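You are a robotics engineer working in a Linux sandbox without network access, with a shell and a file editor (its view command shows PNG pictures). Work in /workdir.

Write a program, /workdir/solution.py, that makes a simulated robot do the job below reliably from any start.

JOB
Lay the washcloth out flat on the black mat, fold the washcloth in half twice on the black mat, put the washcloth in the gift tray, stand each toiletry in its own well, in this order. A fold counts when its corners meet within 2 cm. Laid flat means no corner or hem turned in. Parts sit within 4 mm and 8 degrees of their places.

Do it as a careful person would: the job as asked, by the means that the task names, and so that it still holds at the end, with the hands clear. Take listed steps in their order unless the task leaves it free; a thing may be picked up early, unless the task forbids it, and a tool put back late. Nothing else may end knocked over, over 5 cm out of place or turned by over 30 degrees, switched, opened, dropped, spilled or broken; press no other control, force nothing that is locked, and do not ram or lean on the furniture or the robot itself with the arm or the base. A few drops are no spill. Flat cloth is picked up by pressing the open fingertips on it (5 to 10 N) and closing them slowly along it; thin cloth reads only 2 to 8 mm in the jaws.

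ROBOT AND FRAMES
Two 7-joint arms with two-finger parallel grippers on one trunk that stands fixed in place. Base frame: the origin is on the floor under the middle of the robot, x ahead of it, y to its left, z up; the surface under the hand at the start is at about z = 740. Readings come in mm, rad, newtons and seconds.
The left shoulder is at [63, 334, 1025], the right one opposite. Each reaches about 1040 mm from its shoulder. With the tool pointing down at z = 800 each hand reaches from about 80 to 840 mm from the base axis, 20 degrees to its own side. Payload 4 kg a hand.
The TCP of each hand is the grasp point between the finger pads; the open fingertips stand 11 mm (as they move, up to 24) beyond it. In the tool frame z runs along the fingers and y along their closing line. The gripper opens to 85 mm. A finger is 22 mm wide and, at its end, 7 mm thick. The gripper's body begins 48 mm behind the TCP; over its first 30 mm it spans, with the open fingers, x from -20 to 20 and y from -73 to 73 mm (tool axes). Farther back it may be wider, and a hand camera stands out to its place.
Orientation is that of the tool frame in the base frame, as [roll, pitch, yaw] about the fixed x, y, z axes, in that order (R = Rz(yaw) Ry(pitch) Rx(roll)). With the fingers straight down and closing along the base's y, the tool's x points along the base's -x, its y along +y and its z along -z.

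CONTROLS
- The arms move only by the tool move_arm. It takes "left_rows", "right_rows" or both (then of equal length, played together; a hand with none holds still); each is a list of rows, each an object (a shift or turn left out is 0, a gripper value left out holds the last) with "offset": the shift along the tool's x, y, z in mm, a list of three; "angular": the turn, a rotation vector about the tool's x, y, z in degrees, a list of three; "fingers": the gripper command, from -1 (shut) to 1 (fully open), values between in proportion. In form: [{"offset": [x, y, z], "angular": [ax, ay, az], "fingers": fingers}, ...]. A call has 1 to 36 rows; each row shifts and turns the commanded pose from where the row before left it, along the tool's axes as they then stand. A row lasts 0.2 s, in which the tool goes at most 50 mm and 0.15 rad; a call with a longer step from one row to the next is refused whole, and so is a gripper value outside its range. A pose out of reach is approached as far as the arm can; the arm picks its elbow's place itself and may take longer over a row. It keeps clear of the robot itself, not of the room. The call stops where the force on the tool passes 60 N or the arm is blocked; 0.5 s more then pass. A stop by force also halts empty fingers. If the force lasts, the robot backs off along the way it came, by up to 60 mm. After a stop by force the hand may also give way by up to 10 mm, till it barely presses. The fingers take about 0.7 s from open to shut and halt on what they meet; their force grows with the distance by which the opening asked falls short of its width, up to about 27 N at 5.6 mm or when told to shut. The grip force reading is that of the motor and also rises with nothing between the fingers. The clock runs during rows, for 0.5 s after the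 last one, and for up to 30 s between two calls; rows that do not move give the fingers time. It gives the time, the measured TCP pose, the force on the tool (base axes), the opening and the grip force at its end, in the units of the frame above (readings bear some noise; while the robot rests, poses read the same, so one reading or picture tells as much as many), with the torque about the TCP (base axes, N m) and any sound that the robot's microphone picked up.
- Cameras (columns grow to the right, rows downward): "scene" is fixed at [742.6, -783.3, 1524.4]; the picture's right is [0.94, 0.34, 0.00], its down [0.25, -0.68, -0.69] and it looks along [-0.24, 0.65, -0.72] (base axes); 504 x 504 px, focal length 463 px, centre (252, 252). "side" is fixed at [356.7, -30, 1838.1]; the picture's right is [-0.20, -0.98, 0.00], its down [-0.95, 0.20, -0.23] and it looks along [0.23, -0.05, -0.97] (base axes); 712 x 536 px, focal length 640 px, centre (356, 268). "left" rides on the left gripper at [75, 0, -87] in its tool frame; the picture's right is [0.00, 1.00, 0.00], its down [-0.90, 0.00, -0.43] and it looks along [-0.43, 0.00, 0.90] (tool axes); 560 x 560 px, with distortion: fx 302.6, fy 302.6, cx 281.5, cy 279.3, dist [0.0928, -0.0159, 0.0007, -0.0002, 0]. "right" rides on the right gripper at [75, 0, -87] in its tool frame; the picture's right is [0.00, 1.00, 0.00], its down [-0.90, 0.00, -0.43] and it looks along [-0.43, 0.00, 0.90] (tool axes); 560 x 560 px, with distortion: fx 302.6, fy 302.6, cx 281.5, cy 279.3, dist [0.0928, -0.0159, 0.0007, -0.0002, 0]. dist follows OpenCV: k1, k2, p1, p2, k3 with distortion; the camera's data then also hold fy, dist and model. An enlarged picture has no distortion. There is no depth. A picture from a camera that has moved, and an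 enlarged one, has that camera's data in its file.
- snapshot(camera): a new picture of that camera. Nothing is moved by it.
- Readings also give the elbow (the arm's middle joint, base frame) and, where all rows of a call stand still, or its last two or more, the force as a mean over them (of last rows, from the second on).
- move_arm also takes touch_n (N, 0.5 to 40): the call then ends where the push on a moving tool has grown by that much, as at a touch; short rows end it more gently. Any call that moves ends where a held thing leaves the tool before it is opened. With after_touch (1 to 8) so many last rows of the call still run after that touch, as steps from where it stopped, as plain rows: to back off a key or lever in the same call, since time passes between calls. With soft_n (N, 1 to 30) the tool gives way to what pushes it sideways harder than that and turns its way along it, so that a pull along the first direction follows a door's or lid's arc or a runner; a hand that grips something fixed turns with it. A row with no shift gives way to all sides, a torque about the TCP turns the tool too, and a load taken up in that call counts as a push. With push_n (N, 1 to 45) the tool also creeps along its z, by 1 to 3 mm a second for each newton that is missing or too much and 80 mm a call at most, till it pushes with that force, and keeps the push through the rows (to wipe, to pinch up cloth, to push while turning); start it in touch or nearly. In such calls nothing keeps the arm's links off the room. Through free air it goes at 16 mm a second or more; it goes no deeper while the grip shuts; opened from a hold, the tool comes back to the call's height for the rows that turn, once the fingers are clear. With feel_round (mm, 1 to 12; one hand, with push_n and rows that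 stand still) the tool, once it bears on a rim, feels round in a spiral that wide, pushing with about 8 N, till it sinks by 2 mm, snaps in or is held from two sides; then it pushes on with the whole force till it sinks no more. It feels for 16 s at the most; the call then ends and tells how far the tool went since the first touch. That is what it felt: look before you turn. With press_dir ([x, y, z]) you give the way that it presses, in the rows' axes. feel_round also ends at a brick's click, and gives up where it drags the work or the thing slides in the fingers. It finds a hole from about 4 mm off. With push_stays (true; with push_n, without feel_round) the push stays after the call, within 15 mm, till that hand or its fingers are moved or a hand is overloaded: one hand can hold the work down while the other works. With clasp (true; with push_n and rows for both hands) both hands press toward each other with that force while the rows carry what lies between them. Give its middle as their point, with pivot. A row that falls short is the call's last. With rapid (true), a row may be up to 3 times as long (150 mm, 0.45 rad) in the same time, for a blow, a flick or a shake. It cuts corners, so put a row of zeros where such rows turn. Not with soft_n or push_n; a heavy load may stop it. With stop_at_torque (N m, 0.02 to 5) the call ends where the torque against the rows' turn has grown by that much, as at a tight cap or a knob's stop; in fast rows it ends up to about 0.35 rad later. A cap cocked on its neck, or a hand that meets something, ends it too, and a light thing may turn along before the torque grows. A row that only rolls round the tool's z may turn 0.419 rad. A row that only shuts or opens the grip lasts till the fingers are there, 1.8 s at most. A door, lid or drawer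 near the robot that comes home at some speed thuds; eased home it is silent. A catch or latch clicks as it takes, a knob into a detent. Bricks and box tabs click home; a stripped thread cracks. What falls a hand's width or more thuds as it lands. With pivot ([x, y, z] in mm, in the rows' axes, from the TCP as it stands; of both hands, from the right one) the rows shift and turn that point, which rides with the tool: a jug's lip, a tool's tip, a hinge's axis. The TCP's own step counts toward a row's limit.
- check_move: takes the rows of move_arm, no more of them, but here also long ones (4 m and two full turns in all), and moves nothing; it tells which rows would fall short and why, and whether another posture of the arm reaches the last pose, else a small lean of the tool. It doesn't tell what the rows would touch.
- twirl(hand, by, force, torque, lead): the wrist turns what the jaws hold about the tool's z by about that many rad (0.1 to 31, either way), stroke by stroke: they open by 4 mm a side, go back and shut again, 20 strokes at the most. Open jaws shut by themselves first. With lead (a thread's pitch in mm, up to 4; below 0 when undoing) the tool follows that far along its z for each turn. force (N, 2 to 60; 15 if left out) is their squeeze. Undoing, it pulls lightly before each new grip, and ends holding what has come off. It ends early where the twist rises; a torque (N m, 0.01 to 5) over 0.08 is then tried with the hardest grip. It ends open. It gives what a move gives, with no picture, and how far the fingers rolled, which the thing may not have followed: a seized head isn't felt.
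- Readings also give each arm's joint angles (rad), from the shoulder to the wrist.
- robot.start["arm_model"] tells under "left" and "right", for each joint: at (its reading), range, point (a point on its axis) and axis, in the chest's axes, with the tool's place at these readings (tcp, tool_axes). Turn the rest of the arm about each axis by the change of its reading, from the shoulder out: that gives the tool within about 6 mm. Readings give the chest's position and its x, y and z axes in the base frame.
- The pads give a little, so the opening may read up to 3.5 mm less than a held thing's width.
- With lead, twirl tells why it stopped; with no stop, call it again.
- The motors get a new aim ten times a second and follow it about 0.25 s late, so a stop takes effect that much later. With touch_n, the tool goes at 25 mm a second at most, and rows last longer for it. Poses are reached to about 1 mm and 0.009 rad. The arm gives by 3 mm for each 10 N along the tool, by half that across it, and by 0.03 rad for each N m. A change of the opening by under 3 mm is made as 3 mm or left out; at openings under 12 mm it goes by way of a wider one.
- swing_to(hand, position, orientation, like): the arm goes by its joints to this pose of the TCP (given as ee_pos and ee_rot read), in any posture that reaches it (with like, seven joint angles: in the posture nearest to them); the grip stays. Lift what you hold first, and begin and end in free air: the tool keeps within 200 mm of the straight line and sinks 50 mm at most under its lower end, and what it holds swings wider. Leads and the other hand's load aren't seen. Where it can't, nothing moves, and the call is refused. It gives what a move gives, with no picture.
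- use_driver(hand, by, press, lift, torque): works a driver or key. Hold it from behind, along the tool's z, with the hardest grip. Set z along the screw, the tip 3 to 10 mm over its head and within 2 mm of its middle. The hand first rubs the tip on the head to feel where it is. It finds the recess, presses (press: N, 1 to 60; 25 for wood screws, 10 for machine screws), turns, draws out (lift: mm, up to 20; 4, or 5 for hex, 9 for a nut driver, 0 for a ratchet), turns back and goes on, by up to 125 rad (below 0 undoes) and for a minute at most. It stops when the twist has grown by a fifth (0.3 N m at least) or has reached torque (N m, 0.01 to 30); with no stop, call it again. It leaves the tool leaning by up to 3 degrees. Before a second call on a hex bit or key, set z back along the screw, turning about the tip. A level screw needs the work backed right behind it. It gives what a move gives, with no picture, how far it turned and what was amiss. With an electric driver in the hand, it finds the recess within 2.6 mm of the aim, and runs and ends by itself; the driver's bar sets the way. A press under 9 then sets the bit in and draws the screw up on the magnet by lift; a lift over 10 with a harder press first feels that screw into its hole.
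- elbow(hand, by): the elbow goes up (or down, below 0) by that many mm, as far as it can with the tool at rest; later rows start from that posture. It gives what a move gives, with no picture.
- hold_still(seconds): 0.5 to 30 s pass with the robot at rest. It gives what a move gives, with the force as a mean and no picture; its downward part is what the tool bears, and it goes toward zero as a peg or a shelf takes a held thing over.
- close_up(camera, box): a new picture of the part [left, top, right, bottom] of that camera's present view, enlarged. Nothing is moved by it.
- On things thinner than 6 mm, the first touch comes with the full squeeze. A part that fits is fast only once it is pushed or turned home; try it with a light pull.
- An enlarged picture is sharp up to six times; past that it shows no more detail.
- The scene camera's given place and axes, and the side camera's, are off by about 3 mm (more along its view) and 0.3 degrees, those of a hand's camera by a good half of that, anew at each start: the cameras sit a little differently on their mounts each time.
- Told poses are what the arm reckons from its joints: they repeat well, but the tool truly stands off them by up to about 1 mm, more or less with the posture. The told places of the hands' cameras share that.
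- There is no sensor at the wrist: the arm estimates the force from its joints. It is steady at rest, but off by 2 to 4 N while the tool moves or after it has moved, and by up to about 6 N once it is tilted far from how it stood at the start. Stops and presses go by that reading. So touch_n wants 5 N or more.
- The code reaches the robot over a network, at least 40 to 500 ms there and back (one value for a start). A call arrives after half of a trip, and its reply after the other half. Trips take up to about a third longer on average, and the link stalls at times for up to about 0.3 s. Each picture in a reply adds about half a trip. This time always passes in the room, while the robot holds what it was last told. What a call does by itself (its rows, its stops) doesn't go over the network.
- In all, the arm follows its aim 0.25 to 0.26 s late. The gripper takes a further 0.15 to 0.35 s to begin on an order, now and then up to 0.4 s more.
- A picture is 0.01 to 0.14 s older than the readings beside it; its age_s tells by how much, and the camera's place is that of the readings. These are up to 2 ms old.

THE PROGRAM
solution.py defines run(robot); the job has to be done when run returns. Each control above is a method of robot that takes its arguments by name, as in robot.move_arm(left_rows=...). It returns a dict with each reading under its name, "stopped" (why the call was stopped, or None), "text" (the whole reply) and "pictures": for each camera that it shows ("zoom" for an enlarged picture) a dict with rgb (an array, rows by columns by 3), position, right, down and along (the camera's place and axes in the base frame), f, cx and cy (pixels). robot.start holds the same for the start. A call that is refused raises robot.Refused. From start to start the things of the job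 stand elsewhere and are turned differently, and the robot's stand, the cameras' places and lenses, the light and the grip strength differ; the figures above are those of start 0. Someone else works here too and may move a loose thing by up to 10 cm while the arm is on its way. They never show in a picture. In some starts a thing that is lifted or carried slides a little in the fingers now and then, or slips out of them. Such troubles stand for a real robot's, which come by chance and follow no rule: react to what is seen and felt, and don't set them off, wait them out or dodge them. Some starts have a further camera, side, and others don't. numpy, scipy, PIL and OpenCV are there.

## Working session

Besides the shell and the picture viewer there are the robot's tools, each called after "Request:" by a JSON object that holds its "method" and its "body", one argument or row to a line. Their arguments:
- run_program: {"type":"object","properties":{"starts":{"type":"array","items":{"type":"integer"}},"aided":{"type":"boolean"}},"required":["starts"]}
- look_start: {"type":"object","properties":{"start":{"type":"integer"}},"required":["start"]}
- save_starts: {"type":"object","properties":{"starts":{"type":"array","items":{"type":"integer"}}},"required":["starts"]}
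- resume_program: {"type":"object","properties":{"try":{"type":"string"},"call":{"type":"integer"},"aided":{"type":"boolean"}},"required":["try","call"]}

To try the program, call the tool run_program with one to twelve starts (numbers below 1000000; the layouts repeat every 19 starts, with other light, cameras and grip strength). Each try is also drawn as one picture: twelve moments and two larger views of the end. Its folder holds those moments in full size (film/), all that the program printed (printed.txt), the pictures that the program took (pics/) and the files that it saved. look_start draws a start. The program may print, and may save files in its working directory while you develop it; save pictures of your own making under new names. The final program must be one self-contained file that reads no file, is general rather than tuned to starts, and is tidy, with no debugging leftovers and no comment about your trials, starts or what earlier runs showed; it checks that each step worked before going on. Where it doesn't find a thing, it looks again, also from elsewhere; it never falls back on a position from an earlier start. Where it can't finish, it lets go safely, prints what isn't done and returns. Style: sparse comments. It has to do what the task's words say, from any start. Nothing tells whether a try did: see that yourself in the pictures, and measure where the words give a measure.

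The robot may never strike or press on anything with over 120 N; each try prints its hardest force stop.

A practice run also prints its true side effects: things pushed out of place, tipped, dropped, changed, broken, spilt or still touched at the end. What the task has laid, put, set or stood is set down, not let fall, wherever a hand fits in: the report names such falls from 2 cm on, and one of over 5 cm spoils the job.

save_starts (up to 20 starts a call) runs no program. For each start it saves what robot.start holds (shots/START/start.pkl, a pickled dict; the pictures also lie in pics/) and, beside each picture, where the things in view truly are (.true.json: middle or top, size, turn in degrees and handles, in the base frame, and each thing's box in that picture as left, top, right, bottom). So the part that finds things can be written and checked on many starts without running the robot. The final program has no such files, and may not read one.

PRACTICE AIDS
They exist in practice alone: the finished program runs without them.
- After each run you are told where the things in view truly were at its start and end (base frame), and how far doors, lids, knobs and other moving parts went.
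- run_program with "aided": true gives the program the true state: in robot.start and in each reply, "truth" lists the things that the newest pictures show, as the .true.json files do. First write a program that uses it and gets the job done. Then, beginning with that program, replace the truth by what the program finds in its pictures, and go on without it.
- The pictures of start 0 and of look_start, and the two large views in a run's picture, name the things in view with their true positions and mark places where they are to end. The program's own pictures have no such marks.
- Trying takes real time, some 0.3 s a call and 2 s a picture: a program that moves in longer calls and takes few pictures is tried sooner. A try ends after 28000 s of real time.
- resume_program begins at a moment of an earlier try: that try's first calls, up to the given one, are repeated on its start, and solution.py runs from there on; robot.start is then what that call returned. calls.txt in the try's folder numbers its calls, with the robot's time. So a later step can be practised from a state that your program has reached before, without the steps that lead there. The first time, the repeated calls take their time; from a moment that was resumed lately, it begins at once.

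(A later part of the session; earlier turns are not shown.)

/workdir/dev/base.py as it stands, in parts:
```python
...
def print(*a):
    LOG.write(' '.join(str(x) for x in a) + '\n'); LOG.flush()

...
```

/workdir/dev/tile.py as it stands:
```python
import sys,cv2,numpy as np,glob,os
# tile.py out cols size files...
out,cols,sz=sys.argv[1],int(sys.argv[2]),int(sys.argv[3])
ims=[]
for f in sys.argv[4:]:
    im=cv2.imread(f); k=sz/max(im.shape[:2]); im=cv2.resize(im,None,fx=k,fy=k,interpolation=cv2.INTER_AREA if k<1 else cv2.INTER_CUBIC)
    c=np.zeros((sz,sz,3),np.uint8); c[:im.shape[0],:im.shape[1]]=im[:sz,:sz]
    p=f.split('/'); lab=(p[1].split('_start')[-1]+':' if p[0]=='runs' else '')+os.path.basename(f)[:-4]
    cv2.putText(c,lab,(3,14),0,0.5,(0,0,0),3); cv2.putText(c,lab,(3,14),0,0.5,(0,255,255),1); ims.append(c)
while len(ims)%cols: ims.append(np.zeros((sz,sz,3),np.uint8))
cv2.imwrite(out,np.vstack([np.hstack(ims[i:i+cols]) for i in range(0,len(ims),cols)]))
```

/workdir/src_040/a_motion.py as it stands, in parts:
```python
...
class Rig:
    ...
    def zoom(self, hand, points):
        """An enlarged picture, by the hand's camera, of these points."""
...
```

```bash
cd /workdir && python3 - <<'EOF'
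L=[l.split() for l in open('runs/040_start317/calls.txt') if l[0].isdigit()]
prev=0;out=[]
for l in L[:258]:
    n=int(l[0]);t=float(l[1]);k=l[3]
    out.append((f"\n{n}:" if k!='move_arm' and out and out[-1][-1]!=']' and False else '')+(f"{t-prev:.1f}" if k=='move_arm' else f"[{n}@{t:.0f} {k[:4]}]"))
    prev=t
s=' '.join(out)
print(s.replace('] ',']\n   '))
EOF
sed -n 1036,1178p solution.py; ls runs/041_start317/pics
```

```text
2.9 [2@10 swin]
   [3@10 snap]
   1.5 [5@12 snap]
   5.4 [7@17 snap]
   3.1 [9@21 snap]
   3.2 [11@24 snap]
   3.3 2.0 [14@30 snap]
   5.6 [16@36 snap]
   3.2 [18@39 snap]
   3.2 [20@43 snap]
   1.5 3.1 [23@47 clos]
   2.4 [25@50 clos]
   2.6 3.8 [28@57 clos]
   1.3 2.9 1.6 3.3 1.8 2.7 3.2 [36@74 clos]
   2.2 [38@76 clos]
   2.8 [40@79 clos]
   1.3 2.4 1.6 3.4 2.0 5.8 3.0 1.6 4.6 1.8 2.8 1.2 2.0 [54@113 clos]
   4.4 1.4 3.6 1.5 2.0 [60@126 clos]
   3.5 [62@130 clos]
   [63@130 clos]
   1.4 2.5 1.6 3.8 1.3 5.1 1.4 2.7 1.2 2.2 [74@154 clos]
   2.1 1.5 3.0 1.5 1.8 [80@164 clos]
   3.5 [82@168 clos]
   2.6 1.3 2.8 1.7 1.2 [88@178 clos]
   2.2 [90@180 clos]
   2.1 [92@183 clos]
   1.4 2.4 1.6 3.6 1.2 4.4 1.4 3.2 1.0 3.4 [103@206 clos]
   1.7 [105@208 clos]
   2.4 1.4 2.7 1.8 1.1 [111@218 clos]
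   1.6 [113@220 clos]
   2.2 2.4 [116@225 snap]
   3.4 [118@228 clos]
   1.4 2.3 1.7 3.6 1.2 7.3 5.0 [126@251 snap]
   3.4 1.3 2.2 1.4 3.5 [132@263 clos]
   2.6 [134@266 clos]
   3.9 [136@270 clos]
   3.5 [138@274 clos]
   2.2 [140@276 clos]
   1.1 3.5 1.6 3.2 1.2 4.6 1.8 5.6 1.7 2.4 1.0 4.3 [153@309 clos]
   1.6 [155@310 clos]
   3.7 [157@314 clos]
   [158@315 clos]
   2.1 2.4 1.6 3.9 1.2 5.3 2.8 1.7 4.7 1.5 2.8 1.2 2.1 [172@349 clos]
   2.4 [174@351 clos]
   3.2 [176@355 clos]
   [177@355 clos]
   1.3 2.4 1.6 3.4 1.1 4.5 2.9 1.8 4.7 1.3 2.9 1.4 2.0 [191@387 clos]
   2.7 [193@390 clos]
   1.1 3.3 1.6 1.7 1.3 1.5 2.4 2.3 [202@405 clos]
   3.1 [204@409 clos]
   1.9 3.3 1.6 3.4 1.2 4.8 1.9 5.6 1.7 2.6 1.0 2.7 [217@441 clos]
   1.6 [219@442 clos]
   4.7 [221@448 clos]
   [222@448 clos]
   1.3 2.4 1.6 3.4 1.2 5.0 3.0 1.8 4.6 2.4 2.7 1.2 2.3 [236@481 clos]
   1.5 [238@483 clos]
   4.1 [240@487 clos]
   [241@488 clos]
   1.4 2.3 1.6 3.4 2.0 5.8 3.3 1.7 4.6 1.6 2.8 1.4 2.3 [255@522 clos]
   1.6 [257@524 clos]
   4.1
class Pinch:
    """A hold on the cloth. The inner finger lands on `spot`, and `way` leads from the outer finger to it.

    With no layers given, both fingers land on the cloth, either side of the spot, and take a tuck of its top.
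    """

    def __init__(self, hand, spot, way, sign, jaws=JAWS, layers=1):
        self.hand, self.way, self.sign, self.jaws, self.layers = hand, way, sign, jaws, layers
        self.step, self.steepest = {0: (0, 0), 1: (2, 20), 2: (8, 20), 4: (17, 20)}[layers]
        self.spot = at(spot, MAT_TOP + self.step + 1)
        leans = {deg: lean(self.tool(way), toward(way + 90), deg) for deg in range(-36, 37, 4)}
        eases = {}
        for deg, self.R in leans.items():
            eases[deg] = min(0.1, ease(hand, *self.above(0)), ease(hand, *self.above(90, jaws))) - abs(deg) / 300
        best = max(eases, key=eases.get)
        self.R, self.ease = leans[best], eases[best]
        self.mark, self.spot = self.spot, self.spot + toward(way + 90) * np.clip(best / 2.5, -7, 7)

    def tool(self, way):
        return down(way + 90 * self.sign)

    def twist(self):
        """Roughly how far the wrist's last joint is from the middle of its range."""
        return wrap(heading(self.R[:, 0]) - heading(self.spot - shoulder(self.hand)))

    def above(self, height, opening=None):
        """The pose, raised by `height`, with the inner fingertip on the cloth and the outer one on the mat."""
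        opening = 6.0 * self.layers if opening is None else opening
        R = lean(self.R, toward(self.way), min(self.steepest, 57 * self.step / (opening + 7)))
        back = self.sign * R[:, 1] * opening / 2 if self.layers else 0
        return tcp(self.spot + UP * height - back, R, opening), R

    def closing(self):
        openings = np.arange(self.jaws - 4, max(14, 5 * self.layers), -4)
        poses = [(*self.above(0, w), w) for w in openings] + [(*self.above(0, openings[-1] - 8), 0)] * 3
        return rows_of(self.above(0, self.jaws), poses)

    def pose(self, tip, way, slope=0.0, slope_way=0.0):
        return within_reach(self.hand, tip, lean(self.tool(way), toward(slope_way), slope))


def pinches_at(hand, spot, way, jaws=JAWS, layers=1):
    """The pinch with the hand either way round, the easier first."""
    both = [Pinch(hand, spot, way, sign, jaws, layers) for sign in (1, -1)]
    return sorted(both, key=lambda g: abs(g.twist()) / 3000 - g.ease)


def corner_pinches(hand, corner):
    return pinches_at(hand, corner.point + corner.inward * BITE, heading(corner.inward))


class Cloth:
    """Looks at the washcloth, takes hold of it and lays it out flat."""

    def __init__(self, rig, finder):
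        self.rig, self.finder = rig, finder
        self.mat = None

    def spot(self, x, y, z=0.0):
        return self.mat.spot(x, y, CLOTH_TOP + z)

    def berth(self, x, y, z):
        """A spot relative to where on the mat the flat cloth is easiest to reach."""
        return self.spot(x + np.clip((630 - self.mat.centre[0]) / 3, -3, 15), y - 14, z)

    def on_mat(self, points, margin):
        return np.all(np.abs(self.mat.local(points)[..., :2]) < MAT / 2 - margin)

    def parked(self, hand):
        y = self.mat.centre[1]
        p = vec(470, max(y + 300, 420) if hand == 'left' else y - 380, TABLE + 230)
        yaw = max(range(-180, 180, 15), key=lambda a: min(0.1, ease(hand, p, down(a)))
                  - abs(self.rig.roll_to(hand, p, down(a))) / 50)
        return p, down(yaw)

    def park(self, hand):
        if norm(self.rig.pose(hand)[0] - self.parked(hand)[0]) > 15:
            self.rig.rise([hand], SAFE_Z)
            self.rig.travel({hand: self.parked(hand)}, OPEN)

    def find_mat(self):
        rig = self.rig
        rig.rise(HANDS, SAFE_Z)
        for x, y in ((510, 160), (450, 300), (600, 0), (450, -150)):
            self.mat = Mat(x, y, 0)
            for _ in range(3):
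                rig.travel({'left': rig.vantage('left', self.spot(0, 0), self.spot(-40, 0, 555)),
                            'right': self.parked('right')}, OPEN)
                box = mat_box(rig.snap('left'))
                if box is None or box[1].min() < 150:
                    break
                self.mat = Mat(*box[0][:2], box[2])
                if np.abs(np.sort(box[1]) - MAT).max() < 14:
                    return self.calibrate()
        raise Trouble('the mat was not found')

    def calibrate(self):
        def sight(view):
            points = self.mat.edges()[0]
            shown, cloth = self.rig.unhidden('left', view, points), pink_mask(view)
            if cloth is not None:
                shown &= view.sample(cv2.dilate(np.uint8(cloth), None, iterations=6), points[None])[0] == 0
            mat = fit_site(view, self.mat, shown, 10)
            self.mat = mat or self.mat
            return mat, shown

        self.rig.calibrate('left', [self.rig.vantage('left', self.spot(0, 0), self.spot(0, 0, height), [self.mat.yaw + yaw])
                                    for yaw, height in ((90, 420), (0, 300), (-90, 420))], sight)

    def view(self, hand, target, half=215.0):
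        """A picture from above of all within `half` of the target."""
        rig = self.rig
        eye = target + UP * max(250, 2.05 * half + 30)
        goals = {hand: rig.vantage(hand, target, eye, self.mat.yaw + vec(0, 90, -90, 180))}
        if not self.holds(OTHER[hand]):
            goals[OTHER[hand]] = self.parked(OTHER[hand])
        rig.rise(goals, SAFE_Z)
        rig.travel(goals, OPEN)
        return rig.zoom(hand, square(target, half, self.mat.yaw))

    def find(self):
        """A hand that sees the whole cloth, its view, and the cloth's outline."""
        for hand, x, y in (('left', 0, 0), ('right', -40, -300), ('left', 0, 250), ('right', 0, -600)):
            target = self.spot(x, y)
            for _ in range(3):
                view = self.view(hand, target)
                outline = cloth_outline(view, CLOTH_TOP)
                if outline is None or area(outline) < 4000:
                    break
                if view.inside(view.project(outline), 4).all():
                    return hand, view, outline
                target = box_round(outline)[0]
        raise Trouble('the washcloth was not found')

    def corners(self, hand, first, target, half=215.0):
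        """Takes a second picture beside the first, to tell corners lying on the mat from folds."""
        p, R = self.rig.pose(hand)
        swings = [turn(toward(angle + 90), 14) for angle in (0, 180, 90 * SIDE[hand])]
        poses = [(target + swing @ (p - target), swing @ R) for swing in swings]
        self.rig.travel({hand: max(poses, key=lambda pose: min(0.1, ease(hand, *pose)) - pose[0][0] / 1e4)})
        found = lying_corners([first, self.rig.zoom(hand, square(target, half, self.mat.yaw))], CLOTH_TOP)
        return [corner for corner in found if corner.score > 15]

304_scene.json
304_scene.png
305_side.json
305_side.png
306_left.json
306_left.png
307_right.json
307_right.png
```

```bash
cd /workdir && python3 - <<'EOF'
import glob,os
L=[l.split() for l in open('runs/040_start317/calls.txt') if l[0].isdigit()]
z=[int(l[0]) for l in L if l[3]=='close_up']
P=sorted(glob.glob('runs/040_start317/pics/*zoom.png'),key=lambda p:int(os.path.basename(p).split('_')[0]))
print(len(z),len(P))
m=dict(zip(z,P))
sel=[m[c] for c in (191,193,202,204)]
print(sel)
os.system('python3 dev/tile.py dev/v.png 4 400 '+' '.join(sel))
EOF
```

```text
137 137
['runs/040_start317/pics/229_zoom.png', 'runs/040_start317/pics/231_zoom.png', 'runs/040_start317/pics/241_zoom.png', 'runs/040_start317/pics/243_zoom.png']
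```

View /workdir/dev/v.png

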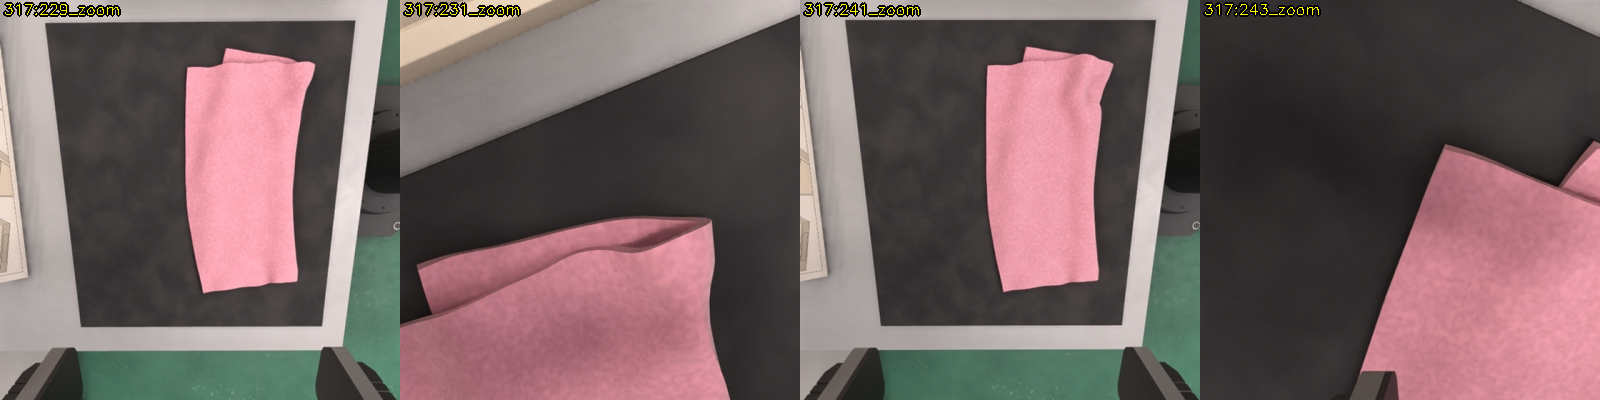

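```bash
cd /workdir && cat > solution.py <<'EOF'
def run(robot):
    print(robot.start['text'])
    robot.snapshot(camera='scene')
EOF
```

```text
(no output)
```

Request:
{"method": "resume_program", "body": {
  "try": "040_start317",
  "call": 197
}}

```text
start 317: the program ran to its end; ended at 398 s after 1 calls; force stops 1, the hardest at 60 N; side effects: face cloth is still touched; picture: runs/042_start317/film.png
truly, at the start (base frame, mm): washcloth middle [527.0, 84.0, 765.0], its own corners [[548.0, 150.0, 749.0], [473.0, 90.0, 745.0], [506.0, -52.0, 745.0], [588.0, 137.0, 745.0]], 30% lying open; black mat top [551.0, 80.0, 742.0], turned -90.0 degrees; gift tray top [486.0, -240.0, 746.0], turned -90.0 degrees; toner bottle middle [720.0, -391.0, 785.0], turned 165.0 degrees; cream jar middle [406.0, -381.0, 760.0], turned 0.0 degrees; soap carton middle [536.0, -396.0, 765.0], turned 154.0 degrees; serum bottle middle [395.0, -460.0, 778.0], turned 139.0 degrees; balm stick middle [667.0, -398.0, 771.0], turned -68.0 degrees; gift tray middle [526.0, -240.0, 758.0], turned -90.0 degrees; pink colour pan middle [416.0, -570.0, 744.0], turned -96.0 degrees; purple colour pan middle [496.0, -570.0, 744.0], turned -103.0 degrees; brown colour pan middle [416.0, -635.0, 744.0], turned -93.0 degrees; blue colour pan middle [476.0, -635.0, 744.0], turned -103.0 degrees
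truly, at the end (base frame, mm): washcloth middle [492.0, 65.0, 749.0], its own corners [[567.0, -62.0, 748.0], [548.0, 215.0, 750.0], [542.0, 195.0, 745.0], [521.0, -81.0, 749.0]], 51% lying open; black mat top [551.0, 80.0, 742.0], turned -90.0 degrees; gift tray top [486.0, -240.0, 746.0], turned -90.0 degrees; toner bottle middle [720.0, -391.0, 785.0], turned 165.0 degrees; cream jar middle [406.0, -381.0, 760.0], turned 0.0 degrees; soap carton middle [536.0, -396.0, 765.0], turned 154.0 degrees; serum bottle middle [395.0, -460.0, 778.0], turned 139.0 degrees; balm stick middle [667.0, -398.0, 771.0], turned -68.0 degrees; gift tray middle [526.0, -240.0, 758.0], turned -90.0 degrees; purple colour pan middle [496.0, -570.0, 744.0], turned -103.0 degrees; pink colour pan middle [416.0, -570.0, 744.0], turned -96.0 degrees; gold grid middle [646.0, -555.0, 744.0], turned -87.0 degrees; blue colour pan middle [476.0, -635.0, 744.0], turned -103.0 degrees; brown colour pan middle [416.0, -635.0, 744.0], turned -93.0 degrees; cream colour pan middle [536.0, -635.0, 744.0], turned -81.0 degrees; leaflet middle [884.0, -21.0, 873.0], turned -92.0 degrees
t: 397.5
left_ee_pos: [456.5, -41.8, 772.2]
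left_ee_rot: [-3.133, 0.0, -1.922]
left_force: [0.1, 1.5, 0.4]
left_torque: [-0.23, -0.09, -0.16]
left_width: 36.4
left_gripper_force: 2.2
left_joint angles: [0.667, 0.862, -0.148, 1.491, 0.162, 0.794, 1.044]
left_elbow: [314.0, 137.0, 1300.1]
right_ee_pos: [470.5, -301.8, 970.0]
right_ee_rot: [-3.138, -0.002, 1.049]
right_force: [2.7, 0.2, -1.2]
right_torque: [-0.14, 0.28, 0.05]
right_width: 85.2
right_gripper_force: 0.1
right_joint angles: [0.756, 0.433, 0.986, 1.752, -0.391, 1.171, 1.393]
right_elbow: [197.9, -211.8, 1405.1]
left joints allow a turn about the tool's z of: [2.618, -5.061]
chest position: [0.1, 0.0, 1024.7]
chest axes: [[1.0, 0.0, 0.0001], [0.0, 1.0, 0.0], [-0.0001, 0.0, 1.0]]
stops so far: 1, the hardest at 60 N
stopped in row 3 (left hand): the held thing left the tool; the commanded pose is now the measured one
```

```bash
cd /workdir && cp dev/final_040.py solution.py && cmp solution.py runs/040_start317/solution.py && echo "restored, identical to the tested file" && python3 -m py_compile solution.py && grep -nE "open\(|pickle|imwrite|imread|truth|\.save\(" solution.py
```

```text
restored, identical to the tested file
```

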